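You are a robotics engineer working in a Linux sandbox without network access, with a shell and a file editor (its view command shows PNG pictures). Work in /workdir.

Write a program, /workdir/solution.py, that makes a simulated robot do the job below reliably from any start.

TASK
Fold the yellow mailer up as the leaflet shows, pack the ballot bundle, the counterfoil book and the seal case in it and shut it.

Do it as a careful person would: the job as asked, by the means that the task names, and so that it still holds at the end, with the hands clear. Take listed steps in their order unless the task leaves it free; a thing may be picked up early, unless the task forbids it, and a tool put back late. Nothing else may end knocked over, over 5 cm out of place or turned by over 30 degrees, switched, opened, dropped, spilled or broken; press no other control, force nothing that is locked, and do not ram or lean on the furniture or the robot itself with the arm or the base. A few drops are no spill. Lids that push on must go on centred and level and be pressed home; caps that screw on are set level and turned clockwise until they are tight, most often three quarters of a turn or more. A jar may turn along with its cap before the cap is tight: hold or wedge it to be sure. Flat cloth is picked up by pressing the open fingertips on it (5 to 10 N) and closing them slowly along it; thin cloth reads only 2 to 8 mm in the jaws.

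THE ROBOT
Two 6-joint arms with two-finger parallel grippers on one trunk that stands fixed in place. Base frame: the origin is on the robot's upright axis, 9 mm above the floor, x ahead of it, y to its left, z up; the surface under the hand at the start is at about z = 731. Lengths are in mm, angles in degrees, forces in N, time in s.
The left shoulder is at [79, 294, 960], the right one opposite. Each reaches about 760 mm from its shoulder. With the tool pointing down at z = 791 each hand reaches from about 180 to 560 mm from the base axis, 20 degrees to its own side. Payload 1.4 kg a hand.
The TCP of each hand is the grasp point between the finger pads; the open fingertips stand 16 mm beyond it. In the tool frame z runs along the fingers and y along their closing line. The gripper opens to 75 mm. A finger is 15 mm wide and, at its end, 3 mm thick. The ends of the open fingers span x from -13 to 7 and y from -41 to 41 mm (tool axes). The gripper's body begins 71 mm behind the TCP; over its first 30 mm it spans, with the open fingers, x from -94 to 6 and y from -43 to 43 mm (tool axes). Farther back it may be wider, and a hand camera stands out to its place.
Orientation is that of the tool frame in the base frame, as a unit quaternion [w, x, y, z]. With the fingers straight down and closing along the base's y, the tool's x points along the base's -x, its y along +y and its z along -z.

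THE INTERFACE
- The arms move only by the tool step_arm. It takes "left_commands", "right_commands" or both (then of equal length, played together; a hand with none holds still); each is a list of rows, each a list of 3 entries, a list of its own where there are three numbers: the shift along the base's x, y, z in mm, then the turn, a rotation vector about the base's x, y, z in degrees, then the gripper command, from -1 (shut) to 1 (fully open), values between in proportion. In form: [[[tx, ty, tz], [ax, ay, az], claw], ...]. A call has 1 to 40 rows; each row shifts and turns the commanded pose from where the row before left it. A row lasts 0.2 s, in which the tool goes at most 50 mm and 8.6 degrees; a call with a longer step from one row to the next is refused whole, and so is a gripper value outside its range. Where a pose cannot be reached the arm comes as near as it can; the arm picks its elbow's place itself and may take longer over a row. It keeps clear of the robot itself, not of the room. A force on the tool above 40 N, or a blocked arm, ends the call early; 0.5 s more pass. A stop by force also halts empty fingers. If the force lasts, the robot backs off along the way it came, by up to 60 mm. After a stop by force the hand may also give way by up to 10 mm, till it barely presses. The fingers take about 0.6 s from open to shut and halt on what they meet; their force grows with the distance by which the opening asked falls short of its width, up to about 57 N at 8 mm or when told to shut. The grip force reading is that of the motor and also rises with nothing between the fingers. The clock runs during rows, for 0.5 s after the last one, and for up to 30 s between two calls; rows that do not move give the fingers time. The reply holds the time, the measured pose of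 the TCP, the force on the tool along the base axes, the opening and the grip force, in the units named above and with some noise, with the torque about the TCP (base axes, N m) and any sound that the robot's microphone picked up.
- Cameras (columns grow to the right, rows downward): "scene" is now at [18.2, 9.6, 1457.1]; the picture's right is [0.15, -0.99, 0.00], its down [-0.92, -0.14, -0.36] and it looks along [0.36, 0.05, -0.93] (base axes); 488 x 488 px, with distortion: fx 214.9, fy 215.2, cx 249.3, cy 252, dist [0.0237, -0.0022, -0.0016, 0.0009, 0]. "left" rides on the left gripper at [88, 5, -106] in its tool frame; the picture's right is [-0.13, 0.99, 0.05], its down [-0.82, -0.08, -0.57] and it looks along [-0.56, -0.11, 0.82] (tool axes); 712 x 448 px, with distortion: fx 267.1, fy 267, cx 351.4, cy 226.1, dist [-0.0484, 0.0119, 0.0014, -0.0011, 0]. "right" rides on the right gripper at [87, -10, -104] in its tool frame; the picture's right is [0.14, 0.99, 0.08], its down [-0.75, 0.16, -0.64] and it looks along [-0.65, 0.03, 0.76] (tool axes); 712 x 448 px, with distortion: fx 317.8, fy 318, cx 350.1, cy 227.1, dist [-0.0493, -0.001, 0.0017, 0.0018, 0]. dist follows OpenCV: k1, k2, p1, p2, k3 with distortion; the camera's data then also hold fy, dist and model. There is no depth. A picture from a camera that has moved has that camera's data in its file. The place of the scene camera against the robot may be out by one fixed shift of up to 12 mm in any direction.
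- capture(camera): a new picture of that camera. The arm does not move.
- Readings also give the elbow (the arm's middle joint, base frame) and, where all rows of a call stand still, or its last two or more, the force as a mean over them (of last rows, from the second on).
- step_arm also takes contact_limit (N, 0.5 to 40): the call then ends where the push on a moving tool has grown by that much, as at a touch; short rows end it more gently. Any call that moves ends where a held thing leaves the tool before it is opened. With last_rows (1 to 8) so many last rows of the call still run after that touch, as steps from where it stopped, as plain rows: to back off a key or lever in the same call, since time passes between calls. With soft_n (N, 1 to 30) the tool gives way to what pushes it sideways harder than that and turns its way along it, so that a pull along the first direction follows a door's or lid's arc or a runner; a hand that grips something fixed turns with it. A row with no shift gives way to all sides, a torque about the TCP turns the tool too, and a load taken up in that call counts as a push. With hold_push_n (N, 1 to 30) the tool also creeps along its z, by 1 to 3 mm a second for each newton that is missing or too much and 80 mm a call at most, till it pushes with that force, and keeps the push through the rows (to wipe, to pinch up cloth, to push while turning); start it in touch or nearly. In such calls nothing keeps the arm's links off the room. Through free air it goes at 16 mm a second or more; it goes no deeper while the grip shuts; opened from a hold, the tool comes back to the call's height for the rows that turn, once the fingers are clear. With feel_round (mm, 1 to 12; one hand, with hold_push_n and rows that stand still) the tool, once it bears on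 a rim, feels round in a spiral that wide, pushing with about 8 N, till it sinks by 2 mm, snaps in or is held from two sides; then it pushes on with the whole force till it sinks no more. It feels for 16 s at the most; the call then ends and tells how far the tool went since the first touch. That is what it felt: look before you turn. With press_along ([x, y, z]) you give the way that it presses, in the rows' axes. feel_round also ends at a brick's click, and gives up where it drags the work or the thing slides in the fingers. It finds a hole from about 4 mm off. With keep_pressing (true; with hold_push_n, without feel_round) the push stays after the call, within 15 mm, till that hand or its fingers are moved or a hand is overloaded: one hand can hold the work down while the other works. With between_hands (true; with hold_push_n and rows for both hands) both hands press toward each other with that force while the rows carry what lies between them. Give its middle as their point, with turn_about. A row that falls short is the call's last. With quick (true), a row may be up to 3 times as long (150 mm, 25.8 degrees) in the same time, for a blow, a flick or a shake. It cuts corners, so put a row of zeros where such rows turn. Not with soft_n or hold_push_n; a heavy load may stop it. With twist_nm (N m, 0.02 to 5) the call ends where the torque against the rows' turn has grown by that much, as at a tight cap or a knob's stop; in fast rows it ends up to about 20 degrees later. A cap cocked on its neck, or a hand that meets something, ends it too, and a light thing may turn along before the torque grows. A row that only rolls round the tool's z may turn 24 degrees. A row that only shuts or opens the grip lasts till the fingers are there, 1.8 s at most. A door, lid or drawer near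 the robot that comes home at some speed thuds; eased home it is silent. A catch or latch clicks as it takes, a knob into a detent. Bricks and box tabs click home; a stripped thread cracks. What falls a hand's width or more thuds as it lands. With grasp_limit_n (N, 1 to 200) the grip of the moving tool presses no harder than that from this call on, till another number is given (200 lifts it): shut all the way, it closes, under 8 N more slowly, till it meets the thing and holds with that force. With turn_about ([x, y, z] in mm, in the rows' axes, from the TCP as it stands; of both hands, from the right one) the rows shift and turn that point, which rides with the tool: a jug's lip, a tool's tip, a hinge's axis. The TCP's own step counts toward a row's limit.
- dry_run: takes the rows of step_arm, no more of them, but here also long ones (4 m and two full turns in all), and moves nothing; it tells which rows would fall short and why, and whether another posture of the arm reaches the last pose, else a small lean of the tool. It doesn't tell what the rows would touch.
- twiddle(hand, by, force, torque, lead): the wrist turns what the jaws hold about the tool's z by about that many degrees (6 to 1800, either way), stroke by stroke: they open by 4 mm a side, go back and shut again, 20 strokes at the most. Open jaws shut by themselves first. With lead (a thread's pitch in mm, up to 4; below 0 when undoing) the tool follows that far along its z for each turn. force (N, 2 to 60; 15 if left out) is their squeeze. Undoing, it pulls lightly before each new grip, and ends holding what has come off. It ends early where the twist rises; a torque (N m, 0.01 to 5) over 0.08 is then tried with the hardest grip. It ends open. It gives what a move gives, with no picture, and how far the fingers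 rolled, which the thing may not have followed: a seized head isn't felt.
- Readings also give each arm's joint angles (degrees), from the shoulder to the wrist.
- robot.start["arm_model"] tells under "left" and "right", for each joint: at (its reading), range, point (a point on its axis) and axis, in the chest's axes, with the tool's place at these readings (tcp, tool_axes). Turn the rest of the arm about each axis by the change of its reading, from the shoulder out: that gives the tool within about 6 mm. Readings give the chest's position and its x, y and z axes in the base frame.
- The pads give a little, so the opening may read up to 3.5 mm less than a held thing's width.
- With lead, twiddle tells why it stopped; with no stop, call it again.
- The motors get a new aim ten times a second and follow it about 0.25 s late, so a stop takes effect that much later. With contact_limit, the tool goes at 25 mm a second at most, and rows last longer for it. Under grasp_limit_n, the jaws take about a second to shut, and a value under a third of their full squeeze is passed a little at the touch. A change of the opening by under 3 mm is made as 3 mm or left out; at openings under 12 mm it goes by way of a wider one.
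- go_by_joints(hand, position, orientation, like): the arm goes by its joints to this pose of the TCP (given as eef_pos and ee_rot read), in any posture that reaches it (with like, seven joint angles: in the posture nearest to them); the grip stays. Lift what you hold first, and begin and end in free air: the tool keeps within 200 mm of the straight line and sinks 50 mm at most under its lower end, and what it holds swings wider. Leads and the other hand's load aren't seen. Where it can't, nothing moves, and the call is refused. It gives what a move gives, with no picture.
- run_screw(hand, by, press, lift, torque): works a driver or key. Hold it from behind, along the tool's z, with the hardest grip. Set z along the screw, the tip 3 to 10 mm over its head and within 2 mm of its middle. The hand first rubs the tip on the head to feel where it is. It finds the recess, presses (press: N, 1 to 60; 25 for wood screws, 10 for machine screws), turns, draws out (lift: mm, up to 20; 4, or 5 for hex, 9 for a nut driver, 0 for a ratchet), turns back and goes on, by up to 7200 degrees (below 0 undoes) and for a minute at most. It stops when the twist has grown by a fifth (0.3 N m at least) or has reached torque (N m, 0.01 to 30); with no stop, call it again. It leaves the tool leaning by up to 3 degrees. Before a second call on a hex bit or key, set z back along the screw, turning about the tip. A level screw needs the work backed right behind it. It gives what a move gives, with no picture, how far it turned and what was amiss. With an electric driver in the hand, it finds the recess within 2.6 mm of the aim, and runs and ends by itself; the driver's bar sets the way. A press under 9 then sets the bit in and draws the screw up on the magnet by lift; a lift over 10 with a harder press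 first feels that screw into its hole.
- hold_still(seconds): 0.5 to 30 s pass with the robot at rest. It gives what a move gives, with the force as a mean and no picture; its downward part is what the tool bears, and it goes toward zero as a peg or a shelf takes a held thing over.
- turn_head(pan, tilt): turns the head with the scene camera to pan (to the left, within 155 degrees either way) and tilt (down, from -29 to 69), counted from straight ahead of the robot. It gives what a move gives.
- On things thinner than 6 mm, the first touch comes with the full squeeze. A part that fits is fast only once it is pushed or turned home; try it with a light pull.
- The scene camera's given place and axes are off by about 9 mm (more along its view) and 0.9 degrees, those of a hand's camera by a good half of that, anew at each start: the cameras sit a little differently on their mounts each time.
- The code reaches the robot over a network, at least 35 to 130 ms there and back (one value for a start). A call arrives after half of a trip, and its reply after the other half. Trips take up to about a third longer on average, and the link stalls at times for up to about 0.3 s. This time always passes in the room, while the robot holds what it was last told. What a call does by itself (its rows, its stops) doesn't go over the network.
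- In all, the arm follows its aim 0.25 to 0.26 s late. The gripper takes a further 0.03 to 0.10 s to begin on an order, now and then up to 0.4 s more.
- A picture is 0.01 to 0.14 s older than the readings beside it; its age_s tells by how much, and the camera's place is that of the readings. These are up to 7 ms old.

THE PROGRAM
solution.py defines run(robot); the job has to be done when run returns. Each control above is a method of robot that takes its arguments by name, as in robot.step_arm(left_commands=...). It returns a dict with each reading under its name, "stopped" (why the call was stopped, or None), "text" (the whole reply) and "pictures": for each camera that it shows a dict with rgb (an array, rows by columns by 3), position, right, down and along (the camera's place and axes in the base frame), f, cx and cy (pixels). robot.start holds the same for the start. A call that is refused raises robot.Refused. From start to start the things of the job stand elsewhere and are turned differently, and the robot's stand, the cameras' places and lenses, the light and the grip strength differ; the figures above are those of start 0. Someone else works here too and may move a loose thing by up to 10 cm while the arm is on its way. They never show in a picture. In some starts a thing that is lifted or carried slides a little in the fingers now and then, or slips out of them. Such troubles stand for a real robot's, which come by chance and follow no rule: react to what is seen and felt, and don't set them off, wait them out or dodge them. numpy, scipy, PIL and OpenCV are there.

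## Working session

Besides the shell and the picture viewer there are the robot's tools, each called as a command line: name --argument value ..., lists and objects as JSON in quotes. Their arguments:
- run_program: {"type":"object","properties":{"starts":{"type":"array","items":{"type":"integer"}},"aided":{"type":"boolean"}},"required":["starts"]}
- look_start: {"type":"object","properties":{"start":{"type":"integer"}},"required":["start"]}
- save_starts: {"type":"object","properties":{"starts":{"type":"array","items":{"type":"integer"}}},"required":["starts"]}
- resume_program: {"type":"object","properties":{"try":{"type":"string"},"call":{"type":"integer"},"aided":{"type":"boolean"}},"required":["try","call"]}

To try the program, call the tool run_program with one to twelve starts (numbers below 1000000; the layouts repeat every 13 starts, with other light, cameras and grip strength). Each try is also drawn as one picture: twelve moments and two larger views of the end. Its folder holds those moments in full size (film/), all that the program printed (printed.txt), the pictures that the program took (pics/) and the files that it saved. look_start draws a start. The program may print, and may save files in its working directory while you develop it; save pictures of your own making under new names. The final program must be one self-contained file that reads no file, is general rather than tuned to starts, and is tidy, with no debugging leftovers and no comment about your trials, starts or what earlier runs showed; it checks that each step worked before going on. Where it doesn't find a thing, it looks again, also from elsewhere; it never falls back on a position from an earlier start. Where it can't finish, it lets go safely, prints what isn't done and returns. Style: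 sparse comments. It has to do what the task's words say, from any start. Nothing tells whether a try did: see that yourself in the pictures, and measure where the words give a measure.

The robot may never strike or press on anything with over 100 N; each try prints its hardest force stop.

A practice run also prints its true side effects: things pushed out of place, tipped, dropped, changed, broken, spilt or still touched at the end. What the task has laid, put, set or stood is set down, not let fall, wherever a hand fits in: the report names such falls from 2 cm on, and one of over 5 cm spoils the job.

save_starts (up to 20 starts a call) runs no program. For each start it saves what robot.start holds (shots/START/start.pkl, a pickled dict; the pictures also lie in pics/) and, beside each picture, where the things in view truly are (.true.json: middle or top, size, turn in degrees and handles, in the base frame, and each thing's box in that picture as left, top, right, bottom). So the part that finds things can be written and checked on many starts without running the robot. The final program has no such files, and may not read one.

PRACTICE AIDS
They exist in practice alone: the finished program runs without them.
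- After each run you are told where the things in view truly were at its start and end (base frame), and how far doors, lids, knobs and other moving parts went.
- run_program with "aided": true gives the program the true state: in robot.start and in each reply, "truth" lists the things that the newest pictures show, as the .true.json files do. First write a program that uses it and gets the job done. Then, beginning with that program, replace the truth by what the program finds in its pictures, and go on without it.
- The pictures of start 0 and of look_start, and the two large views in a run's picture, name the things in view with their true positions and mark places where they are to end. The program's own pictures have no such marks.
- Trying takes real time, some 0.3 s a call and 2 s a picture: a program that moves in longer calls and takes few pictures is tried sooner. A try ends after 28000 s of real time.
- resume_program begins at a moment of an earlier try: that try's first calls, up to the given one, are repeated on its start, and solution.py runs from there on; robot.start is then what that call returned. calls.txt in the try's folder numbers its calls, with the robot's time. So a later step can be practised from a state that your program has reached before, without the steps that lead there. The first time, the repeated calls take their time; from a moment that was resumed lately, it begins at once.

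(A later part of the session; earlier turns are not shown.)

```bash
cd /workdir && cat src/kin.py src/card.py src/cam.py src/dev0.py
```

```text
import numpy as np
import cv2
from scipy.spatial.transform import Rotation
from scipy.optimize import least_squares
from scipy import ndimage

SIDE = {"left": 1, "right": -1}
DOWN = np.diag([-1.0, 1.0, -1.0])
MIRROR = np.diag([1.0, -1.0, 1.0])
LIMITS = np.array([[-148, 173], [-88, 118], [2, 175], [-88, 88], [2, 178], [-118, 118]], float)
Q_REF = np.array([0, 0, 90, 90, 90, 0.0])
JOINT_AT = np.array([[60, 300, 919], [80, 300, 960], [80, 300, 1224],
                     [325, 300, 1284], [325, 300, 1210], [325, 300, 1210]], float)
JOINT_AXIS = np.array([[0, 0, -1], [0, 1, 0], [0, 1, 0], [0, 1, 0], [1, 0, 0], [0, 0, 1]], float)
TCP_REF = np.array([281, 300, 1043.7])


def vec(*a):
    return np.array(a, float)


def unit(v):
    return np.asarray(v, float) / np.linalg.norm(v)


def rot(v):
    return cv2.Rodrigues(np.radians(np.asarray(v, float)))[0]


def rotvec(R):
    return Rotation.from_matrix(R).as_rotvec(degrees=True)


def rx(a):
    return rot([a, 0, 0])


def ry(a):
    return rot([0, a, 0])


def rz(a):
    return rot([0, 0, a])


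def sin(a):
    return np.sin(np.radians(a))


def cos(a):
    return np.cos(np.radians(a))


def atan(y, x):
    return np.degrees(np.arctan2(y, x))


def wrap(a):
    return (a + 180) % 360 - 180


def pose(p=(0, 0, 0), R=None):
    T = np.eye(4)
    T[:3, 3] = p
    if R is not None:
        T[:3, :3] = R
    return T


def inv(T):
    return pose(-T[:3, :3].T @ T[:3, 3], T[:3, :3].T)


def apply(T, pts):
    return np.asarray(pts, float) @ T[:3, :3].T + T[:3, 3]


def about(point, turn):
    R = rot(turn)
    return pose(np.asarray(point, float) - R @ point, R)


def mirrored(T, side=-1):
    M = np.diag([1.0, side, 1.0, 1.0])
    return M @ T @ M


def blend(A, B, s):
    return pose(A[:3, 3] + s * (B[:3, 3] - A[:3, 3]), rot(s * rotvec(B[:3, :3] @ A[:3, :3].T)) @ A[:3, :3])


def links(q):
    frames, T = [], np.eye(4)
    for at, axis, a in zip(JOINT_AT, JOINT_AXIS, q - Q_REF):
        T = T @ about(at, axis * a)
        frames.append(T)
    return frames


def forward(q, side):
    return mirrored(links(q)[-1] @ pose(TCP_REF, DOWN), side)


def inverse(T, side):
    """Joint angles for a tool pose, and how many degrees they keep from their ends."""
    T = mirrored(T, side)
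    w = apply(T, [-44, 0, -166.3]) - [60, 300, 960]
    turn = atan(w[1], w[0])
    M = rz(-turn) @ T[:3, :3] @ DOWN
    pitch, swing, roll = atan(M[0, 2], M[2, 2]), atan(-M[1, 2], np.hypot(M[1, 0], M[1, 1])), atan(M[1, 0], M[1, 1])
    r, z = np.hypot(w[0], w[1]) - 20 + 74 * sin(pitch), w[2] + 74 * cos(pitch)
    fore, span = np.hypot(245, 60), np.hypot(r, z)
    bend = np.degrees(np.arccos(np.clip((span ** 2 - 264 ** 2 - fore ** 2) / (2 * 264 * fore), -1, 1)))
    q2 = atan(r, z) - atan(fore * sin(bend), 264 + fore * cos(bend))
    q3 = bend + atan(60, 245)
    q = vec(-turn, q2, q3, pitch + 180 - q2 - q3, 90 + swing, roll)
    return q, min(np.min(q - LIMITS[:, 0]), np.min(LIMITS[:, 1] - q), 264 + fore - span)


def jacobian(q, side, point):
    """Millimetres that a point of the hand goes for each radian of each joint."""
    flip = vec(1, side, 1)
    return np.array([np.cross(T[:3, :3] @ axis, point * flip - apply(T, at)) * flip
                     for T, at, axis in zip(links(q), JOINT_AT, JOINT_AXIS)]).T


def blank():
    """The mailer's panels: parent, point and axis of the crease, and outline when flat.

    The box frame lies in the middle of the bottom, with x toward the lid and y to the left."""
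    def whole(half):
        return half + [(u, -v) for u, v in half[::-1]]

    panels = {"bottom": (None, None, None, whole([(-66.5, 108.3), (66.5, 108.3)]))}
    for name, parent, u, half in (
            ("front", "bottom", -66.5, [(-128.6, 3), (-132, 8), (-139.1, 10.5), (-139.1, 105), (-66.5, 105)]),
            ("back", "bottom", 66.5, [(66.5, 105), (139.3, 105)]),
            ("lid", "back", 139.3, [(139.3, 96.7), (268.7, 96.7)]),
            ("tuck", "lid", 268.7, [(268.7, 92.5), (318, 92), (330, 85), (335.4, 73)])):
        panels[name] = (parent, vec(u, 0, 0), vec(0, -np.sign(u), 0), whole(half))
    ear = [(69.5, 105), (71, 167), (121.3, 167), (134.7, 142), (137.2, 105)]
    for hand, side in SIDE.items():
        for name, parent, outline in (
                ("front ear", "front", [(-u, v) for u, v in ear[::-1]]),
                ("back ear", "back", ear),
                ("outer", "bottom", [(-67.9, 108.3), (-67.9, 181.3), (67.9, 181.3), (67.9, 108.3)]),
                ("top", hand + " outer", [(-65, 181.3), (-63.8, 188.2), (63.8, 188.2), (65, 181.3)]),
                ("inner", hand + " top", [(-63.8, 188.2), (-60.8, 258.7), (60.8, 258.7), (63.8, 188.2)]),
                ("wing", "lid", [(142, 96.7), (145.2, 113), (154.8, 128), (167.5, 140.5), (181.3, 151),
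                                 (196.5, 160.7), (239.7, 160.7), (262.3, 96.7)])):
            panels[f"{hand} {name}"] = (parent, vec(0, side * outline[0][1], 0), vec(side, 0, 0),
                                        [(u, side * v) for u, v in outline[::side]])
    return {k: (p, at, axis, np.c_[outline, np.zeros(len(outline))]) for k, (p, at, axis, outline) in panels.items()}


PANELS = blank()


def folded(frame, angles):
    """Where each panel is, as the move that takes it there from the flat blank."""
    places = {"bottom": frame}
    for name, (parent, at, axis, _) in PANELS.items():
        if parent:
            places[name] = places[parent] @ about(at, axis * angles[name])
    return places


class View:
    """A picture with its lens and its place."""

    def __init__(self, pic):
        self.rgb = np.ascontiguousarray(pic["rgb"])
        self.f = vec(pic["f"], pic.get("fy", pic["f"]))
        self.c = vec(pic["cx"], pic["cy"])
        self.dist = np.array(pic.get("dist", np.zeros(5)), float)
        u, _, vt = np.linalg.svd(np.array([pic["right"], pic["down"], pic["along"]], float).T)
        self.T = pose(pic["position"], u @ vt)

    def project(self, pts, T=None):
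        p = apply(inv(self.T if T is None else T), pts)
        z = np.maximum(p[..., 2], 1.0)
        x, y = p[..., 0] / z, p[..., 1] / z
        r = np.minimum(x * x + y * y, 3.5)
        k1, k2, p1, p2, k3 = self.dist
        return np.stack([x * k + 2 * p1 * x * y + p2 * (r + 2 * x * x),
                         y * k + p1 * (r + 2 * y * y) + 2 * p2 * x * y], -1) * self.f + self.c

    def rays(self, px):
        K = np.array([[self.f[0], 0, self.c[0]], [0, self.f[1], self.c[1]], [0, 0, 1]])
        n = cv2.undistortPoints(np.asarray(px, float).reshape(-1, 1, 2), K, self.dist).reshape(-1, 2)
        return np.c_[n, np.ones(len(n))] @ self.T[:3, :3].T

    def on_plane(self, px, z):
        d = self.rays(px)
        return self.T[:3, 3] + d * ((z - self.T[2, 3]) / d[:, 2:])
import pickle, time, builtins
np.set_printoptions(precision=1, suppress=True, linewidth=200)
_out = []
def say(*a): _out.append(" ".join(str(vec(*x.values())) if isinstance(x, dict) else f'{x:.1f}' if isinstance(x, float) else str(x) for x in a))

def reading(reply, h):
    w, x, y, z = reply[h + "_ee_rot"]
    return pose(reply[h + "_eef_pos"], Rotation.from_quat([x, y, z, w]).as_matrix())

LAG = vec(0.25, 0.9, 0.55, 0.3, 0.37, 0.35)
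TIP = vec(-1, 0, 15.5)

GAIN = vec(80, 80, 80, 10, 10, 10)

class Aim:
    """Pose of the point between the fingertips, the opening, and the force to put on what they touch."""
    def __init__(self, T, grip=0.0, force=(0, 0, 0)):
        self.T, self.grip, self.force = T, grip, np.asarray(force, float)
    def within(self, F):
        return Aim(F @ self.T, self.grip, F[:3, :3] @ self.force)
    def mirrored(self, side):
        return Aim(mirrored(self.T, side), self.grip, self.force * [1, side, 1])
    def but(self, shift=(0, 0, 0), grip=None, force=(0, 0, 0)):
        return Aim(pose(shift) @ self.T, self.grip if grip is None else grip, force)
    def toward(self, o, s):
        return Aim(blend(self.T, o.T, s), self.grip + s * (o.grip - self.grip), self.force + s * (o.force - self.force))

def tool(tip, z, x, grip=0.0, finger=0, force=(0, 0, 0)):
    z = unit(z); x = unit(x - np.dot(x, z) * z)
    R = np.array([x, np.cross(z, x), z]).T
    return Aim(pose(np.asarray(tip, float) - R[:, 1] * finger * grip / 2, R), grip, force)

class Halt(Exception): pass

class Bot:
    def __init__(self, robot):
        self.robot = robot
        self.last = robot.start
        self.off = {"left": vec(0.34, 0.48, 0.13, -0.7, 1.58, 0.8), "right": vec(-0.33, 1.4, -1.73, 1.8, 1.74, 1.8)}
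        self.cmd = {h: reading(robot.start, h) for h in SIDE}
        self.aim = {h: Aim(self.at(h), min(75, robot.start[h + '_opening'])) for h in SIDE}
        self.dir = {h: np.zeros(6) for h in SIDE}
        self.grip = {h: float(np.clip(robot.start[h + "_opening"], 0, 75)) for h in SIDE}
        self.log = [dict(call="start", reply=robot.start, tag="", last=robot.start)]
        self.tag = ""
        self.t0 = time.time()
        self.B = np.eye(4)
        self.fold = {k: 0.0 for k in PANELS}
        self.busy = ()
    def call(self, name, **kw):
        r = getattr(self.robot, name)(**kw)
        if "left_eef_pos" in r: self.last = r
        self.log.append(dict(call=name, kw=kw, reply=r, tag=self.tag, last=self.last, wall=time.time() - self.t0))
        return r
    def save(self):
        pickle.dump(self.log, open("log.pkl", "wb"))
        open("out.txt", "w").write("\n".join(_out) + "\n")
    def at(self, h): return forward(inverse(reading(self.last, h), SIDE[h])[0] + self.off[h], SIDE[h]) @ pose(TIP)
    def cap(self, c): return self.call("capture", camera=c)["pictures"][c]
    def here(self, h): return self.aim[h].within(inv(self.B))
    def move(self, left=None, right=None, mm=30, deg=6, rest=0, world=False, **kw):
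        F = np.eye(4) if world else self.B
        paths = {h: [A.within(F) for A in (p if isinstance(p, list) else [p])] or [self.aim[h]] for h, p in (("left", left), ("right", right)) if p is not None}
        cur = {h: self.aim[h] for h in paths}
        steps = {h: [cur[h]] for h in paths}
        for i in range(max(map(len, paths.values()))):
            goal = {h: p[min(i, len(p) - 1)] for h, p in paths.items()}
            n = max(max(np.linalg.norm(goal[h].T[:3, 3] - cur[h].T[:3, 3]) / mm, np.linalg.norm(rotvec(goal[h].T[:3, :3] @ cur[h].T[:3, :3].T)) / deg,
                        np.linalg.norm(goal[h].force - cur[h].force) / 2, abs(goal[h].grip - cur[h].grip) / 25) for h in paths)
            n = max(1, int(np.ceil(n)))
            for h in paths:
                steps[h] += [cur[h].toward(goal[h], (k + 1) / n) for k in range(n)]
            cur = goal
        cmds, load = {}, {}
        for h in paths:
            steps[h] += [cur[h]] * rest
            iks = [inverse(A.T @ pose(-TIP), SIDE[h]) for A in steps[h]]
            w = min(iks, key=lambda k: k[1])
            if w[1] < 1: say("!! reach", len(self.log), h, w[0], int(w[1]))
            if 'FAKE' in globals(): FAKE(self, h, steps[h])
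            cmds[h], load[h] = [self.cmd[h]], [np.linalg.norm(self.cmd[h][:3, 3] - self.last[h + '_eef_pos'])]
            for (q0, _), (q1, _), A in zip(iks, iks[1:], steps[h][1:]):
                J = jacobian(q1, SIDE[h], A.T[:3, 3])
                give = J.T @ A.force / 1000 / GAIN
                give = np.degrees(give) / max(1, np.linalg.norm(J @ give) / 80)
                load[h].append(np.linalg.norm(J @ np.radians(give)))
                self.dir[h] = np.clip(self.dir[h] + (q1 - q0) / 0.25, -1, 1)
                cmds[h].append(forward(q1 - self.off[h] + LAG * self.dir[h] + give, SIDE[h]))
        total = len(steps[h]) - 1
        b = 0
        while b < total:
            a, b = b, b + 1
            while b < min(a + 40, total) and all(load[h][b + 1] < max(42, load[h][a] + 20) for h in paths): b += 1
            rows = {h + "_commands": [[(B[:3, 3] - A[:3, 3]).tolist(), rotvec(B[:3, :3] @ A[:3, :3].T).tolist(), S.grip / 37.5 - 1] for A, B, S in zip(cmds[h][a:b], cmds[h][a + 1:b + 1], steps[h][a + 1:b + 1])] for h in paths}
            r = self.call("step_arm", **rows, quick=True, **kw)
            extra = [l for l in r["text"].split("\n") if not l.startswith(("t:", "left_", "right_", "chest", "head pan", "left joints allow", "right joints allow", "stops so"))]
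            if extra or r["stopped"]: say("  >>", len(self.log) - 1, self.tag, extra)
            if r["stopped"] and "left the tool" in r["text"]:
                b = a + int(r["text"].split("stopped in row ")[1].split()[0]) - 1
                for h in paths: cmds[h][b] = reading(r, h)
                for h in SIDE: self.cmd[h] = reading(r, h)
                continue
            if r["stopped"] or "out of reach" in r["text"]:
                for h in paths: self.cmd[h] = reading(r, h); self.aim[h] = Aim(self.at(h), steps[h][b].grip)
                self.log[-1]["cmd"] = dict(self.cmd)
                raise Halt()
            for h in paths: self.cmd[h] = cmds[h][b]; self.aim[h] = steps[h][b]
            self.log[-1].update(cmd=dict(self.cmd), aim={h: A.T for h, A in self.aim.items()}, at={h: self.at(h) for h in SIDE}, B=self.B)
        return r
    def tip(self, h): return (inv(self.B) @ self.at(h))[:3, 3]
    def err(self, h): return self.tip(h) - self.here(h).T[:3, 3]
    def st(self, h):
        return f"{h[0]}{self.tip(h)} e{self.err(h)} F{(self.B[:3, :3].T @ self.last[h + '_ft_force']).round().astype(int)}"
    def truth(self):
        return {t["name"].replace("yellow mailer ", ""): t for t in self.log[-1]["reply"].get("truth", [])}
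    def show(self, hs="", label=""):
        T = self.truth(); m = T.get("yellow mailer")
        box = f"box{apply(inv(self.B), m['centre']).round().astype(int)} y{wrap(m['yaw'] + 90 - atan(self.B[1, 0], self.B[0, 0])):.0f} t{m['tilt']}" if m else ""
        say(len(self.log) - 1, label, *[self.st(h) for h in SIDE if h[0] in hs], box, " ".join(("".join(w[0] for w in n.split()) if n != "lid" else n) + f"={t['now']:.0f}" for n, t in sorted(T.items()) if abs(t.get("now", 0)) > 0.5))

def run(robot):
    b = Bot(robot)
    try:
        main(b)
    except Halt:
        b.cap('left'); b.cap('right'); b.cap('scene'); b.show('lr', 'HALT')
    finally:
        say("wall", round(time.time() - b.t0))
        b.save()

def locate(b):
    m = b.truth().get("yellow mailer")
    if m: b.B = pose([*m["centre"][:2], b.B[2, 3]], rz(m["yaw"] + 90))

def both(b, As, **k): return b.move(left=As, right=[A.mirrored(-1) for A in As], **k)

def slide(b, goal):
    P = lambda z, f=0: tool([0, 150, z], [0, -0.1, -1], [-1, 0, 0], force=[0, 0, -f])
    both(b, [P(60), P(10)]); both(b, [P(0, 5)], mm=4)
    push = {h: np.r_[unit((apply(goal, [0, 150 * s, 0]) - apply(b.B, [0, 150 * s, 0]))[:2]) * 4, -5] for h, s in SIDE.items()}
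    b.B = goal
    b.move(**{h: P(0).mirrored(s).but(force=push[h]) for h, s in SIDE.items()}, mm=6, deg=2)
    both(b, [P(1), P(60)], mm=15); b.show('lr', 'slid'); locate(b)

def stages(b, todo):
    import glob
    first = 0
    if b.robot.start["t"] > 0:
        for f in sorted(glob.glob("/workdir/runs/*/marks.pkl"))[::-1]:
            hit = [m for m in pickle.load(open(f, "rb")) if abs(m["t"] - b.robot.start["t"]) < 0.3]
            if hit: break
        m = hit[0]; first = m["next"]
        b.fold = m.get("fold", b.fold); b.cmd, b.dir, b.B = m["cmd"], m["dir"], m["B"]; b.aim = {h: Aim(*a) for h, a in m["aim"].items()}
        b.log += [b.log[0]] * m["call"]
    marks = []
    for i, f in list(enumerate(todo))[first:]:
        say("--", i); f()
        b.call("hold_still", seconds=0.5)
        marks.append(dict(t=b.last["t"], next=i + 1, fold=dict(b.fold), cmd=dict(b.cmd), dir=dict(b.dir), B=b.B, aim={h: (a.T, a.grip, a.force) for h, a in b.aim.items()}, call=len(b.log) - 1))
        if "FAKE" not in globals(): pickle.dump(marks, open("marks.pkl", "wb"))
        b.show("", f"== mark t={b.last['t']:.0f}")

def go(b, hs, As, **k):
    As = As if isinstance(As, list) else [As]
    return b.move(**{h: [A.mirrored(s) for A in As] for h, s in SIDE.items() if h[0] in hs}, **k)

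def angle(b, name):
    return b.truth().get(name, {}).get("now")

def need(b, name, lo, hi):
    a = angle(b, name)
    if a is not None and not lo <= a <= hi: say("FAILED", name, a); raise Halt()

def peel(b, h, u, hinge, length, top, lean, push, lift=3, follow=1.0):
    """Lift a flat flap by its edge."""
    H = "left" if h == "l" else "right"
    e = hinge + length
    for down in (1.5, 1, 2.5):
        z0 = 0
        at = lambda v, z, f=(0, 0, 0), a=0: aim([u, v, z + z0], 12 - a * follow, lean + a * follow * .6, 0, 20, 1, f)
        go(b, h, [at(e + 14, 40), at(e + 11, 8)]); go(b, h, at(e + 10, -7), mm=4); b.show(h)
        z0 = -7 + b.err(H)[2]
        b.aim[H] = b.aim[H].but([0, 0, z0 + 7])
        go(b, h, [at(e + 10, 0, [0, 0, -down]), at(e, 0, [0, -down - 1, -down]), at(e, 0, [0, -push - down / 2, -down])], mm=4); b.show(h, z0)
        arc = lambda a: at(hinge + length * cos(a), length * sin(a), rx(a) @ [0, -push * np.interp(a, [25, 60], [1, .7]), lift * min(a / 40, 1)], a)
        go(b, h, [arc(0), arc(0), arc(top / 3)], mm=4); b.show(h)
        if b.err(H)[1] * SIDE[H] > -11: break
        locate(b)
    else: raise Halt()
    for a in np.linspace(top / 2, top, 3): go(b, h, arc(a), mm=4); b.show(h, "peeled")
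    go(b, h, [arc(top).but(), arc(top).but([0, 30, 5])], mm=8)

def aim(tip, tilt=0, lean=0, spin=0, grip=0.0, finger=0, force=(0, 0, 0)):
    R = rx(-tilt) @ ry(-lean) @ rz(spin) @ DOWN
    return Aim(pose(np.asarray(tip, float) - R[:, 1] * finger * grip / 2, R), grip, force)


def braced(b, h, As, gain=1.0, **k):
    H, O = ("left", "right")[::1 if h == "l" else -1]
    As = [A.mirrored(SIDE[H]) for A in As]
    S = b.here(O)
    return b.move(**{H: As, O: [S.but(force=[*-gain * A.force[:2], S.force[2]]) for A in As]}, **k)
```

```bash
cd /workdir && cat exp/f6.py
```

```text
def anchor(b,h,u,v,z=(0.1,-0.4,-1),x=(-0.3,1,0),f=12):
    H=lambda zz,f=0:tool([u,v,zz],z,x,force=[0,0,-f])
    go(b,h,[H(70),H(10)]);go(b,h,H(1,f),mm=5)
def leave(b,h,*ds):
    H=[n for n in SIDE if n[0]==h][0];A=b.here(H).mirrored(SIDE[H])
    go(b,h,[A.but()]+[A.but(d) for d in ds],mm=20)
def page(w,v=106,r=150,f=(0,0),hinge=66.5,lag=0):
    er,n=vec(cos(w),0,sin(w)),vec(-sin(w),0,cos(w))
    p=vec(hinge,v,0)+(r+66.5-hinge)*er-n*lag
    el=np.interp(p[2],[5,55],[33,8]) if w<60 else np.interp(w,[60,90,165],[8,15,45]);az=np.interp(w,[0,30,90,165],[20,15,12,-10])
    return tool(p,[cos(el)*sin(az),-cos(el)*cos(az),-sin(el)],[-1,0,0],force=f[0]*n-f[1]*er)
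def s1(b):
    locate(b);anchor(b,'r',175,20,(0.4,-0.3,-1),(-1,0.5,0),9);peel(b,'l',210,96.7,64,55,14,6,3,0);locate(b);b.show();need(b,'left lid wing',12,90);leave(b,'r',[0,0,60])
HOME=aim([-30,250,130],30,15)
def along(x,*rows):
    rows=np.array(rows,float);return [np.interp(x,rows[:,0],c) for c in rows.T[1:]]
def shift(b,x,y=0,yaw=0):
    go(b,'lr',HOME);locate(b)
    P = lambda z, f=0: aim([-5, 195, z], 15,10, force=[0, 0, -f])
    goal=pose([x,y,b.B[2,3]],rz(yaw))
    both(b, [P(80), P(10)]); both(b, [P(0, 6)], mm=4)
    push = {h: np.r_[goal[:2,:2].T@unit((apply(goal, [0, 190 * s, 0]) - apply(b.B, [0, 190 * s, 0]))[:2]) * 4, -6] for h, s in SIDE.items()}
    b.B = goal
    b.move(**{h: P(0).mirrored(s).but(force=push[h]) for h, s in SIDE.items()}, mm=6, deg=2)
    both(b, [P(1), P(80),HOME], mm=15); b.show('', 'slid'); locate(b)
def hold(b,h,u=0,v=42,o=(14,25,0),f=15):
    H=lambda z,f=0:aim([u,v,z],*o,force=[0,0,-f])
    go(b,h,[H(115).but([-30,100,0]),H(105).but([-20,0,0]),H(10)]);go(b,h,H(1,f),mm=5)
def unhold(b,h):
    leave(b,h,[-20,0,105],[-30,100,115]);go(b,h,HOME)
def s2(b):
    anchor(b,'r',-85,10)
    go(b,'l',[page(1,180).but([0,0,20]),page(1,175),page(1)],mm=8);b.show('l')
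    for ws in((4,10),(20,30),(45,60,70)): go(b,'l',[page(w,f=(1,0),hinge=-66.5) for w in ws],mm=15);b.show('l',ws[-1])
    go(b,'l',[page(w,hinge=-66.5) for w in (45,30,15,8,4)]+[page(2),page(2,130),page(2,180),page(2,190).but([0,0,50])],mm=20);b.show('l')
    leave(b,'r',[0,0,80]);b.fold.update({'front':21,'left wing':21})
def front(b):
    hold(b,'r',75,15,(25,10,-30));locate(b)
    def F(w,f=0):
        er,n=vec(-cos(w),0,sin(w)),vec(sin(w),0,cos(w))
        r,lag,v,tilt,lean,up=along(w,(20,67,13,28,30,29,50),(50,62,9,28,30,33,25),(80,58,2,28,30,35,0),(120,60,2,28,30,35,-40),(150,60,2,28,25,35,-80))
        return aim(vec(-66.5,v,0)+r*er-lag*n,tilt,lean,-90,20,-1,f*vec(cos(up),0,sin(up)))
    b.busy=('front','left front ear','right front ear')
    go(b,'l',[aim([-150,80,80],30,15,-90,20,-1),aim([-150,28,20],30,18,-90,20,-1)]);go(b,'l',[F(20)],mm=8);b.show('l')
    braced(b,'l',[F(35,3),F(50,4)],.8,mm=8);b.show('lr')
    for w in(70,95,115,130): braced(b,'l',[F(w,5)],.8,mm=8);b.show('lr',w)
    need(b,'front wall',120,180)
    for w,f in((140,8),(150,13),(158,17)): braced(b,'l',[F(w,f)],.5,mm=8);b.show('l',w)
    b.call('hold_still',seconds=1.5);b.show('l');b.cap('right')
    braced(b,'l',[F(w) for w in(135,110,85,65)],mm=12)
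    b.fold.update({'front':83,'left front ear':-10,'right front ear':-10});b.busy=()
    go(b,'l',[F(65).but([-10,0,60]),HOME]);b.show();need(b,'front wall',65,100)
    unhold(b,'r')
def back(b):
    hold(b,'r',15,5,(20,8,-75),12);locate(b);b.show('r')
    go(b,'l',[page(1,190).but([0,0,50]),page(1,180).but([0,0,10])]);go(b,'l',[page(1,175),page(1)],mm=8);b.show('l')
    for ws in((10,20,30),(45,60),(75,88)): braced(b,'l',[page(w,f=(2,0)) for w in ws],mm=12);b.show('l',ws[-1])
    braced(b,'l',[page(w) for w in (60,45,30,20)],mm=20);leave(b,'r',[0,0,50],[0,170,60]);b.show('l');need(b,'back wall',22,90)
    b.fold['back']=29
    locate(b);anchor(b,'r',10,190,(0.2,-0.45,-1),(-1,0.3,0),14);locate(b);b.show('r')
    P=lambda w,r,f=(0,0):page(w,65,r,f,lag=4)
    b.busy=('back','lid','left wing','tuck')
    go(b,'l',[page(20,r=200),P(22,200)],mm=15)
    go(b,'l',[P(w,r,(1.5,1.5)) for w,r in((45,200),(60,195),(75,190),(90,175),(105,160),(120,140),(128,120))],mm=12);b.show('l');need(b,'back wall',105,180)
    Q=lambda w,r,f:tool(vec(66.5+r*cos(w)+4*sin(w),50,r*sin(w)-4*cos(w)),[-0.05,-0.6,-1],[-1,0.3,0],force=[-f*.3,0,-f])
    go(b,'l',[Q(132,58,4)],mm=8);b.show('l')
    for w,f in((142,7),(152,12),(158,17)):
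        go(b,'l',[Q(w,58,f)],mm=8);b.show('l',w)
    b.cap('right');b.show('l')
    go(b,'l',[Q(140,58,0),Q(125,65,0),P(110,90),P(90,100),P(70,100)],mm=12);b.show('l')
    b.busy=();b.fold.update({'back':82,'left back ear':-8,'right back ear':-8})
    leave(b,'r',[-5,20,25],[-50,60,80]);go(b,'l',[aim([120,130,100],70,20),aim([110,200,100],60,25),HOME]);need(b,'back wall',65,100)
def ear(b,h,end):
    n={'l':'left','r':'right'}[h]+(' back ear' if end>0 else ' front ear')
    def E(e,f=0,r=45,z=32):
        d,m=vec(-end*sin(e),cos(e),0),vec(-end*cos(e),-sin(e),0)
        o=along(e,(0,50,0,-45),(50,60,5,-25),(90,62,15,-5),(125,58,30,15),(160,52,40,35)) if end>0 else along(e,(50,40,10,80),(100,40,-8,75))
        return aim(vec(end*69,105,z)+r*d-6*m,*o,force=f*m)
    go(b,h,[E(-20,r=110,z=80),E(-28,r=85),E(-32)]);b.busy=(n,)
    braced(b,h,[E(e,1.5) for e in(0,20,40,60,90)],mm=8);b.show(h)
    braced(b,h,[E(e,2.5) for e in(110,130,145,160)],mm=8,rest=5);b.show(h)
    braced(b,h,[E(e) for e in(140,110,80)],mm=12);b.fold[n]=95;b.busy=()
    go(b,h,[E(80).but([0,70,30]),HOME]);b.show();need(b,n,75,120)
def restore(b,h):
    P=lambda w,r,f=(0,0):page(w,65,r,f,lag=4)
    go(b,h,[aim([110,200,100],60,25),page(52,130,100),P(55,100)])
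    braced(b,h,[P(75,100,(1,0)),P(93,100,(2,0))],mm=10);b.show(h)
    braced(b,h,[P(75,100),P(65,100)],mm=8);go(b,h,[page(62,130,100),aim([110,200,100],60,25),HOME]);b.show()
def side(b,h):
    o='lr'[h=='l'];N={'l':'left','r':'right'}[h];b.busy=[N+k for k in(' outer',' top',' inner')]+['front']
    R=lambda v,z,tilt,lean,u=-25:aim([u,v,z],tilt,lean)
    def G(w,r,grip,f=0,up=0):
        return aim([-66.5-r*cos(w),65,r*sin(w)],30,90-w,-90,grip,force=[0,0,-f]).within(about([66.5,0,0],[0,up,0]))
    leave(b,o,[-20,0,95]);w=angle(b,'front wall') or 85
    go(b,o,[G(w,100,40),G(w,45,40)]);go(b,o,G(w,45,0),grasp_limit_n=20,rest=3);b.show(o,b.last['right_opening'])
    go(b,o,[G(88,45,0,-1,a) for a in(6,13)],mm=6);b.show(o)
    go(b,h,[R(285,40,57,10),R(280,4,57,10)]);b.cap(N);go(b,h,[R(235,4,57,10)],mm=8);b.show(h)
    go(b,o,[G(88,45,0),G(88,45,0,8)],mm=6);b.show(o)
def roll(b,h):
    N={'l':'left','r':'right'}[h];b.busy=[N+k for k in(' outer',' top',' inner')];locate(b)
    R=lambda v,z,tilt,lean,f=(0,0),grip=0:aim([-8,v,z],tilt,lean,0,grip,-1,[0,*f])
    A=lambda a:R(108.3+124*cos(a)+3*sin(a),124*sin(a),*along(a,(0,57,10),(25,75,15),(70,75,28),(100,60,28)),vec(-sin(a),cos(a))*1.5,np.interp(a,[50,90],[0,62]))
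    braced(b,h,[A(a) for a in(10,25,40,55)],mm=10);b.show(h);braced(b,h,[A(a) for a in(70,85,95)],mm=10);b.show(h);need(b,N+' outer wall',50,120)
    def C(a):
        v,z,tilt,g=along(a,(20,91,124,55,65),(50,68,112,40,66),(75,55,93,27,68),(90,52,79,24,68),(110,55,60,18,61),(135,65,41,10,48),(160,82,28,6,29),(180,99,24,0,11))
        return R(v,z,tilt,27,vec(-cos(a),-sin(a))*3.5*(a<100)+vec(0,-3)*(a>=100),g)
    braced(b,h,[C(a) for a in(30,50,75)],mm=8);b.show(h)
    braced(b,h,[C(90),C(105)],mm=8);b.show(h)
    o='lr'[h=='l'];O={'l':'left','r':'right'}[o]
    S=b.here(O).mirrored(SIDE[O])
    go(b,o,[S.but(),S.but(grip=40),S.but([0,0,70],40),HOME])
    P=lambda w,r,f=(0,0):page(w,65,r,f,lag=4)
    go(b,o,[aim([90,220,130],60,25),page(62,180,130),P(62,130)])
    go(b,o,[P(75,130,(1,0)),P(91,130,(1.5,0))],mm=10);b.show('lr')
    for As in((122,135),(148,160),(170,180)): go(b,h,[C(a) for a in As],mm=4);b.show(h,b.last[N+'_opening'])
    go(b,h,[C(180).but(grip=0,force=[0,0,-3])],rest=5);b.show(h,b.last[N+'_opening'])
    go(b,o,[P(75,130),P(65,130)],mm=8);go(b,o,[page(62,180,130),aim([90,220,130],60,25),HOME]);b.show()
    go(b,h,[C(180).but(grip=40)],rest=3);b.show(h);b.cap('left');b.cap('right')
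    b.fold.update({k:90 for k in b.busy});b.busy=()
    go(b,h,[C(180).but([-30,0,80],40),HOME]);b.show();b.cap('left');b.cap('scene')
def main(b):
    b.B=pose([376.4,-17.4,732.7],rz(-7.6))
    stages(b,[lambda:(slide(b,pose([345,0,732.7],rz(2))),b.cap('scene')),lambda:s1(b),lambda:(s2(b),shift(b,405)),lambda:front(b),lambda:shift(b,360),lambda:back(b),lambda:(shift(b,395),hold(b,'r'),locate(b)),
      lambda:(ear(b,'l',1),ear(b,'l',-1)),lambda:(restore(b,'l'),side(b,'l')),lambda:roll(b,'l')])
```

```bash
cd /workdir && cat exp/f7.py; cat exp/p1.py
```

```text
def clamp(z=45,g=0,f=0,up=0): return aim([-10,104.7,z],0,30,0,g,0,[0,0,-f]).within(about([0,110,0],[-up,0,0]))
def roll2(b,h):
    N={'l':'left','r':'right'}[h];b.busy=[N+k for k in(' outer',' top',' inner')]+['left outer','left top','left inner','left front ear','left back ear']
    R=lambda v,z,tilt,lean,f=(0,0),grip=0:aim([8,v,z],tilt,lean,0,grip,-1,[0,*f])
    A=lambda a:R(108.3+124*cos(a)+3*sin(a),124*sin(a),*along(a,(0,57,10),(25,75,15),(70,75,28),(100,60,28)),vec(-sin(a),cos(a))*1.5,np.interp(a,[50,90],[0,62]))
    braced(b,h,[A(a) for a in(10,25,40,55)],mm=10);b.show(h);braced(b,h,[A(a) for a in(70,85,95)],mm=10);b.show(h);need(b,N+' outer wall',50,120)
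    def C(a):
        v,z,tilt,g=along(a,(20,91,124,55,65),(50,68,112,40,66),(75,55,93,27,68),(90,52,79,24,68),(110,55,60,16,61),(135,65,41,4,50),(160,82,28,-5,33),(180,100,24,-2,9))
        return R(v,z,tilt,np.interp(a,[100,160],[27,33]),vec(-cos(a),-sin(a))*3.5*(a<100)+vec(0,-1.5)*(a>=100),g)
    braced(b,h,[C(a) for a in(30,50,75)],mm=8);b.show(h)
    braced(b,h,[C(90),C(105)],mm=8);b.show(h)
    for As in((122,135),(148,160),(170,180)): go(b,h,[C(a) for a in As],mm=4,grasp_limit_n=200);b.show(h,(b.last[N+'_opening'],b.last[N+'_finger_force']))
    S=lambda z,f=0,g=12,t=0:aim([8,104.7,z],t,33,0,g,0,[0,0,-f])
    for t in (5,0): go(b,h,[S(22,0,3,t)],deg=2);b.show(h,(b.last[N+'_opening'],b.last[N+'_finger_force']))
    go(b,h,[S(22,0,15)],rest=2);b.show(h);go(b,h,[S(14,2,15)],mm=5);b.show(h);go(b,h,[S(14,12,15)],mm=5);b.show(h)
    go(b,h,[S(19,0,30),S(45,0,30)],mm=8);go(b,h,[S(110,0,30).but([-40,0,0]),HOME]);b.show()
    b.fold.update({k:90 for k in b.busy});b.busy=()
def main(b):
    def ears():
        locate(b);b.busy=['left outer','left top','left inner','left front ear','left back ear']
        go(b,'l',[clamp(110,40).but([-20,0,0]),clamp(45,40)]);go(b,'l',clamp(),grasp_limit_n=20,rest=3);b.show('l',b.last['left_opening'])
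        b.B=pose([410,0,b.B[2,3]]);go(b,'l',clamp(),mm=8,deg=3);go(b,'l',clamp(f=4))
        ear(b,'r',1);ear(b,'r',-1)
    def under():
        R=lambda v,z,tilt,lean,u=-25:aim([u,v,z],tilt,lean)
        go(b,'l',[clamp(f=2,up=4),clamp(f=2,up=8)],mm=6,deg=3);b.show('l')
        go(b,'r',[R(285,50,57,10),R(280,20,57,10)]);b.cap('right');go(b,'r',[R(235,20,57,10)],mm=8);b.show('r')
        go(b,'l',[clamp(f=2),clamp(f=5)],mm=6,deg=3);b.show('l')
    stages(b,[lambda:0]*12+[ears,under,lambda:roll2(b,'r')])
ITEMS={'ballot bundle':([529,334],98,54),'counterfoil book':([549,-268],46,46),'seal case':([283,393],85,48)}
def pack(b,name,v):
    c,yaw,w=ITEMS[name];H='left' if c[1]>0 else 'right';s=SIDE[H];h=H[0]
    G=lambda z,g:aim([-3,0,z],0,30,0,g)
    F=max((pose([*c,b.B[2,3]-1.5],rz(yaw+k)) for k in(0,180)),key=lambda F:min(inverse(F@G(z,0).T@pose(-TIP),s)[1] for z in(4,60)))
    mv=lambda As,F,**k:b.move(**{H:[A.within(F) for A in As]},world=True,**k)
    mv([G(130,75),G(40,75)],F);b.cap(H);mv([G(6.5,75)],F,mm=8);b.show(h)
    mv([G(6.5,0)],F,rest=5,grasp_limit_n=15);b.show(h,(b.last[H+'_opening'],b.last[H+'_finger_force']))
    mv([G(130,0)],F,mm=20)
    P=b.B@pose([4,v,1.5]);mv([G(130,0).but([-30,240*s,0]),G(130,0).but([-25,60*s,0]),G(105,0).but([-10,0,0]),G(60,0)],P,mm=20);mv([G(6,0)],P,mm=8);b.show(h)
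    mv([G(6,w+5)],P,rest=3);mv([G(30,w+5)],P,mm=8);mv([G(110,w+5).but([-20,0,0])],P);b.cap(H);go(b,h,HOME)
    t=b.truth().get(name);say(name,t and (apply(inv(b.B),t['centre']),t['yaw']))
def spread(b,h):
    G=lambda z,g:aim([4,0,z],0,30,0,g)
    go(b,h,[G(120,0).but([-25,0,0]),G(60,0)]);go(b,h,[G(7,0)],mm=8);go(b,h,[G(7,g) for g in range(15,56,5)],rest=1);go(b,h,[G(7,50),G(60,50),G(120,0).but([-25,0,0]),HOME])
def W(e,phi,f=0,s=85,d=50,o=(50,-5,85)):
    a,n=vec(-cos(phi),0,sin(phi)),vec(-sin(phi),0,-cos(phi));m=sin(e)*vec(0,1,0)-cos(e)*n
    return aim(vec(66.5,96.7,72.8)+s*a+d*(cos(e)*vec(0,1,0)+sin(e)*n)+4*m,*o,force=[0,-f,-min(2.5,(90-phi)/15)])
def wings(b):
    locate(b);go(b,'lr',[W(-25,90).but([-60,80,0]),W(-25,90).but([0,50,0]),W(-25,90)]);b.show('lr')
    for k in((0,90,0),(25,78,1),(50,80,2),(75,86,2.5),(100,88,2.5),(100,70,2.5),(97,55,2.5),(94,40,2.5)):
        go(b,'lr',W(*k),mm=8);b.show('lr',k)
        if k[1] in(88,40): b.cap('scene')
    go(b,'lr',[W(94,40).but([0,15,5]),W(94,40).but([0,70,20])],mm=10);b.show();go(b,'lr',HOME);b.cap('left');b.show()
def TK(lid,a,g=0,f=0):
    return aim([66.5,40,202.2+36],45,0,-90,g).within(about([66.5,0,72.8],[0,-lid,0])@about([66.5,0,202.2],[0,-a,0])).but(force=[f,0,0])
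def tuck(b):
    locate(b);CL=lambda z,g,f=0:aim([-22,104.7,z],0,30,0,g,0,[0,0,-f])
    go(b,'r',[CL(110,40).but([-20,0,0]),CL(38,40)]);go(b,'r',CL(38,0),grasp_limit_n=35,rest=3);go(b,'r',CL(38,0,5));b.show('r',b.last['right_opening'])
    go(b,'l',[TK(0,0,50).but([-60,190,-20]),TK(0,0,50).but([0,110,0]),TK(0,0,50)]);go(b,'l',TK(0,0),grasp_limit_n=200,rest=3);b.show('l',b.last['left_opening'])
    for k in((0,25,0,1),(-3,50,0,2),(-10,80,0,2.5),(-18,100,0,3)): braced(b,'l',[TK(*k)],mm=8);b.show('l',k)
    braced(b,'l',[TK(-8,70),TK(0,38)],mm=8);go(b,'l',TK(0,38,30),rest=2);go(b,'l',TK(0,38,30).but([0,85,10]));b.show()
    def S(a,f=0):
        g=np.interp(a,[95,120,150,175],[70,56,34,11]);return aim([66.5-50*sin(a)+3*cos(a),40,202.2+50*cos(a)+2*sin(a)],np.interp(a,[20,120],[50,30]),0,-90,g,-1,[0,0,-f])
    go(b,'l',[S(20).but([0,85,0]),S(20)]);b.show('l')
    for a,f in((45,0),(70,2.5),(95,5),(120,5),(150,3),(175,1)): go(b,'l',[S(a,f)],mm=6);b.show('l',(a,b.last['left_opening']))
    b.call('hold_still',seconds=1.5);b.show();b.cap('right')
    go(b,'l',S(175).but(grip=60),rest=2);go(b,'l',[S(175).but([-10,20,65],60),S(175).but([-10,100,65],60),S(175).but([-60,190,60],60),HOME]);b.show();b.cap('left')
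def wing(b,h):
    H={'l':'left','r':'right'}[h]
    def S(e,f=0,lid=0):
        g=np.interp(e,[95,120,150,175],[70,54,32,11])
        return aim([66.5-47*sin(e)+3*cos(e),96.7+47*cos(e)+2*sin(e),140],55,-3,88,g,1,[-f*max(cos(e),0)*.7,-f*sin(e),0]).but([-lid,0,0],force=[-f*max(cos(e),0)*.7,-f*sin(e),0])
    go(b,h,[S(-25).but([-50,90,0]),S(-25).but([0,50,0]),S(-25)])
    for k in((0,0,0),(25,1.2,7),(50,2.4,4),(75,2.7,0),(95,2.8,0),(120,2.8,0),(150,2.8,0),(175,2.8,0)): braced(b,h,[S(*k)],mm=6);b.show(h,(k,b.last[H+'_opening']))
    b.call('hold_still',seconds=1.5);b.show()
    go(b,h,S(175).but(grip=60),rest=2);go(b,h,[S(175).but([-10,80,10],60),S(175).but([-60,170,0],60),HOME]);b.show();b.cap(H)
def swap(b):
    locate(b);S=b.here('right').mirrored(-1)
    go(b,'r',[S.but(),S.but(grip=30),S.but([-15,0,50],30),S.but([-35,0,70],30),HOME])
    G=lambda z,g,f=0:aim([-66.5,55,z],35,0,-90,g,force=[0,0,-f])
    go(b,'l',[G(105,40).but([-10,20,0]),G(42,40)]);go(b,'l',G(42,0),rest=3);go(b,'l',G(42,0,5));b.show('l',b.last['left_opening'])
def LID(phi,f=0,r=95,lag=3):
    a,n=vec(-cos(phi),0,sin(phi)),vec(sin(phi),0,cos(phi))
    return aim(vec(66.5,55,72.8)+r*a+lag*n,*along(phi,(0,40,0,-90),(40,45,-5,-90),(90,65,-10,-90)),force=[0,0,-f])
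def V(d,a,slack,f=0,r=40):
    k=min(d,30);g=(r*sin(a)+3)/cos(k)+slack
    A=aim([66.5-r*sin(a)+1.5*cos(a),40,202.2+r*cos(a)+1.5*sin(a)]).within(about([66.5,0,72.8],[0,-d,0]))
    R=ry(k-d)@aim([0,0,0],35,0,-90).T[:3,:3]
    return Aim(pose(A.T[:3,3]+R[:,1]*g/2,R),g,[0,0,-f])
def LID(phi,f=0,r=85,lag=2):
    a,n=vec(-cos(phi),0,sin(phi)),vec(sin(phi),0,cos(phi))
    return aim(vec(66.5,40,72.8)+r*a+lag*n,40,0,-70,force=[0,0,-f])
def lower(b):
    S=b.here('left');go(b,'l',[S.but(),S.but(grip=30),S.but([-15,40,50],30),S.but([-30,120,70],30),HOME]);locate(b);b.show()
    go(b,'l',[V(0,50,25).but([-60,180,-20]),V(0,50,25).but([0,80,0]),V(0,50,25)]);b.show('l')
    for k in((0,95,15),(10,110,8,1),(20,113,5,2),(30,113,3,2),(30,118,-2,2),(45,118,-2,2.5),(58,118,-2,2.5),(70,118,-2,2.5)):
        go(b,'l',V(*k),mm=6);b.show('l',(k,b.last['left_opening']))
        if k[0] in(20,58,70): b.cap('right')
def shut(b):
    go(b,'r',[LID(20,lag=50).but([0,100,0]),LID(20,lag=30)]);go(b,'r',LID(20,3),mm=6);b.show('r')
    S=b.here('left');go(b,'l',[S.but(grip=S.grip+4),S.but(-60*S.T[:3,2],S.grip+10)],mm=8);b.show('r');go(b,'l',HOME);b.cap('left')
    for p,f in((10,4),(0,4),(0,8),(0,14)): go(b,'r',LID(p,f),mm=5);b.show('r',(p,f))
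    b.cap('left');go(b,'r',[LID(0),LID(0,lag=70)],mm=5);b.show('r');go(b,'r',HOME);b.call('hold_still',seconds=5);b.cap('left')

def sideclamp(b,h):
    locate(b);CL=lambda z,g,f=0:aim([-18,104.7,z],0,32,0,g,0,[0,0,-f])
    go(b,h,[CL(110,40).but([-20,0,0]),CL(42,40)]);go(b,h,CL(42,0),grasp_limit_n=35,rest=3);go(b,h,CL(42,0,5))
def tuck(b,h='r'):
    H={'l':'left','r':'right'}[h];o='lr'[h=='l'];O={'l':'left','r':'right'}[o]
    go(b,h,[TK(0,0,50).but([-60,190,-20]),TK(0,0,50).but([0,110,0]),TK(0,0,50)]);go(b,h,TK(0,0),grasp_limit_n=200,rest=3);b.show(h,b.last[H+'_opening'])
    for k in((-3,50,0,2),(-12,85,0,2.5),(-24,108,0,3)): braced(b,h,[TK(*k)],mm=8);b.show(h,k)
    braced(b,h,[TK(-8,70),TK(0,42)],mm=8);go(b,h,TK(0,42,30),rest=2);go(b,h,TK(0,42,30).but([0,85,10]));b.show()
    def S(a,f=0):
        g=np.interp(a,[95,120,150,175],[70,50,30,11]);return aim([66.5-48*sin(a)+3*cos(a),40,202.2+48*cos(a)+2*sin(a)],np.interp(a,[20,120],[50,35]),0,-90,g,-1,[f*.25,0,-f])
    go(b,h,[S(20).but([0,85,0]),S(20)]);b.show(h)
    for a,f in((45,0),(70,2.5),(95,5),(120,5),(132,4)): braced(b,h,[S(a,f)],mm=6);b.show(h,(a,b.last[H+'_opening']))
    S=b.here(O).mirrored(SIDE[O]);go(b,o,[S.but(),S.but(grip=30),S.but([-15,40,50],30),S.but([-30,120,70],30),HOME]);b.show(h);b.cap(O)
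def lower(b,h='r'):
    H={'l':'left','r':'right'}[h]
    for d in(15,30,45,58,70):
        A=aim([66.5-20,40,202.2-28],35,-10*min(1,d/45),-90,42).within(about([66.5,0,72.8],[0,-d,0])).but(force=[0,0,-2.5])
        go(b,h,A,mm=6);b.show(h,(d,b.last[H+'_opening']))
    b.cap('left')
def shut(b):
    go(b,'l',[LID(20,lag=50).but([0,100,0]),LID(20,lag=30)]);go(b,'l',LID(20,3),mm=6);b.show('l')
    S=b.here('right').mirrored(-1);go(b,'r',[S.but(grip=S.grip+4),S.but(-60*S.T[:3,2],S.grip+10)],mm=8);b.show('l');go(b,'r',HOME);b.cap('right')
    for p,f in((10,4),(0,4),(0,8),(0,12)): go(b,'l',LID(p,f),mm=5);b.show('l',(p,f))
    b.cap('right');go(b,'l',[LID(0),LID(0,lag=70)],mm=5);b.show('l');go(b,'l',HOME);b.call('hold_still',seconds=5);b.cap('left');b.cap('scene')
def main(b):
    def items():
        locate(b);pack(b,'counterfoil book',-38);pack(b,'seal case',38);spread(b,'l');pack(b,'ballot bundle',0)
    stages(b,[lambda:0]*16+[items,lambda:(sideclamp(b,'r'),wing(b,'l')),lambda:(swap(b),wing(b,'r')),lambda:tuck(b),lambda:lower(b),lambda:shut(b)])
```

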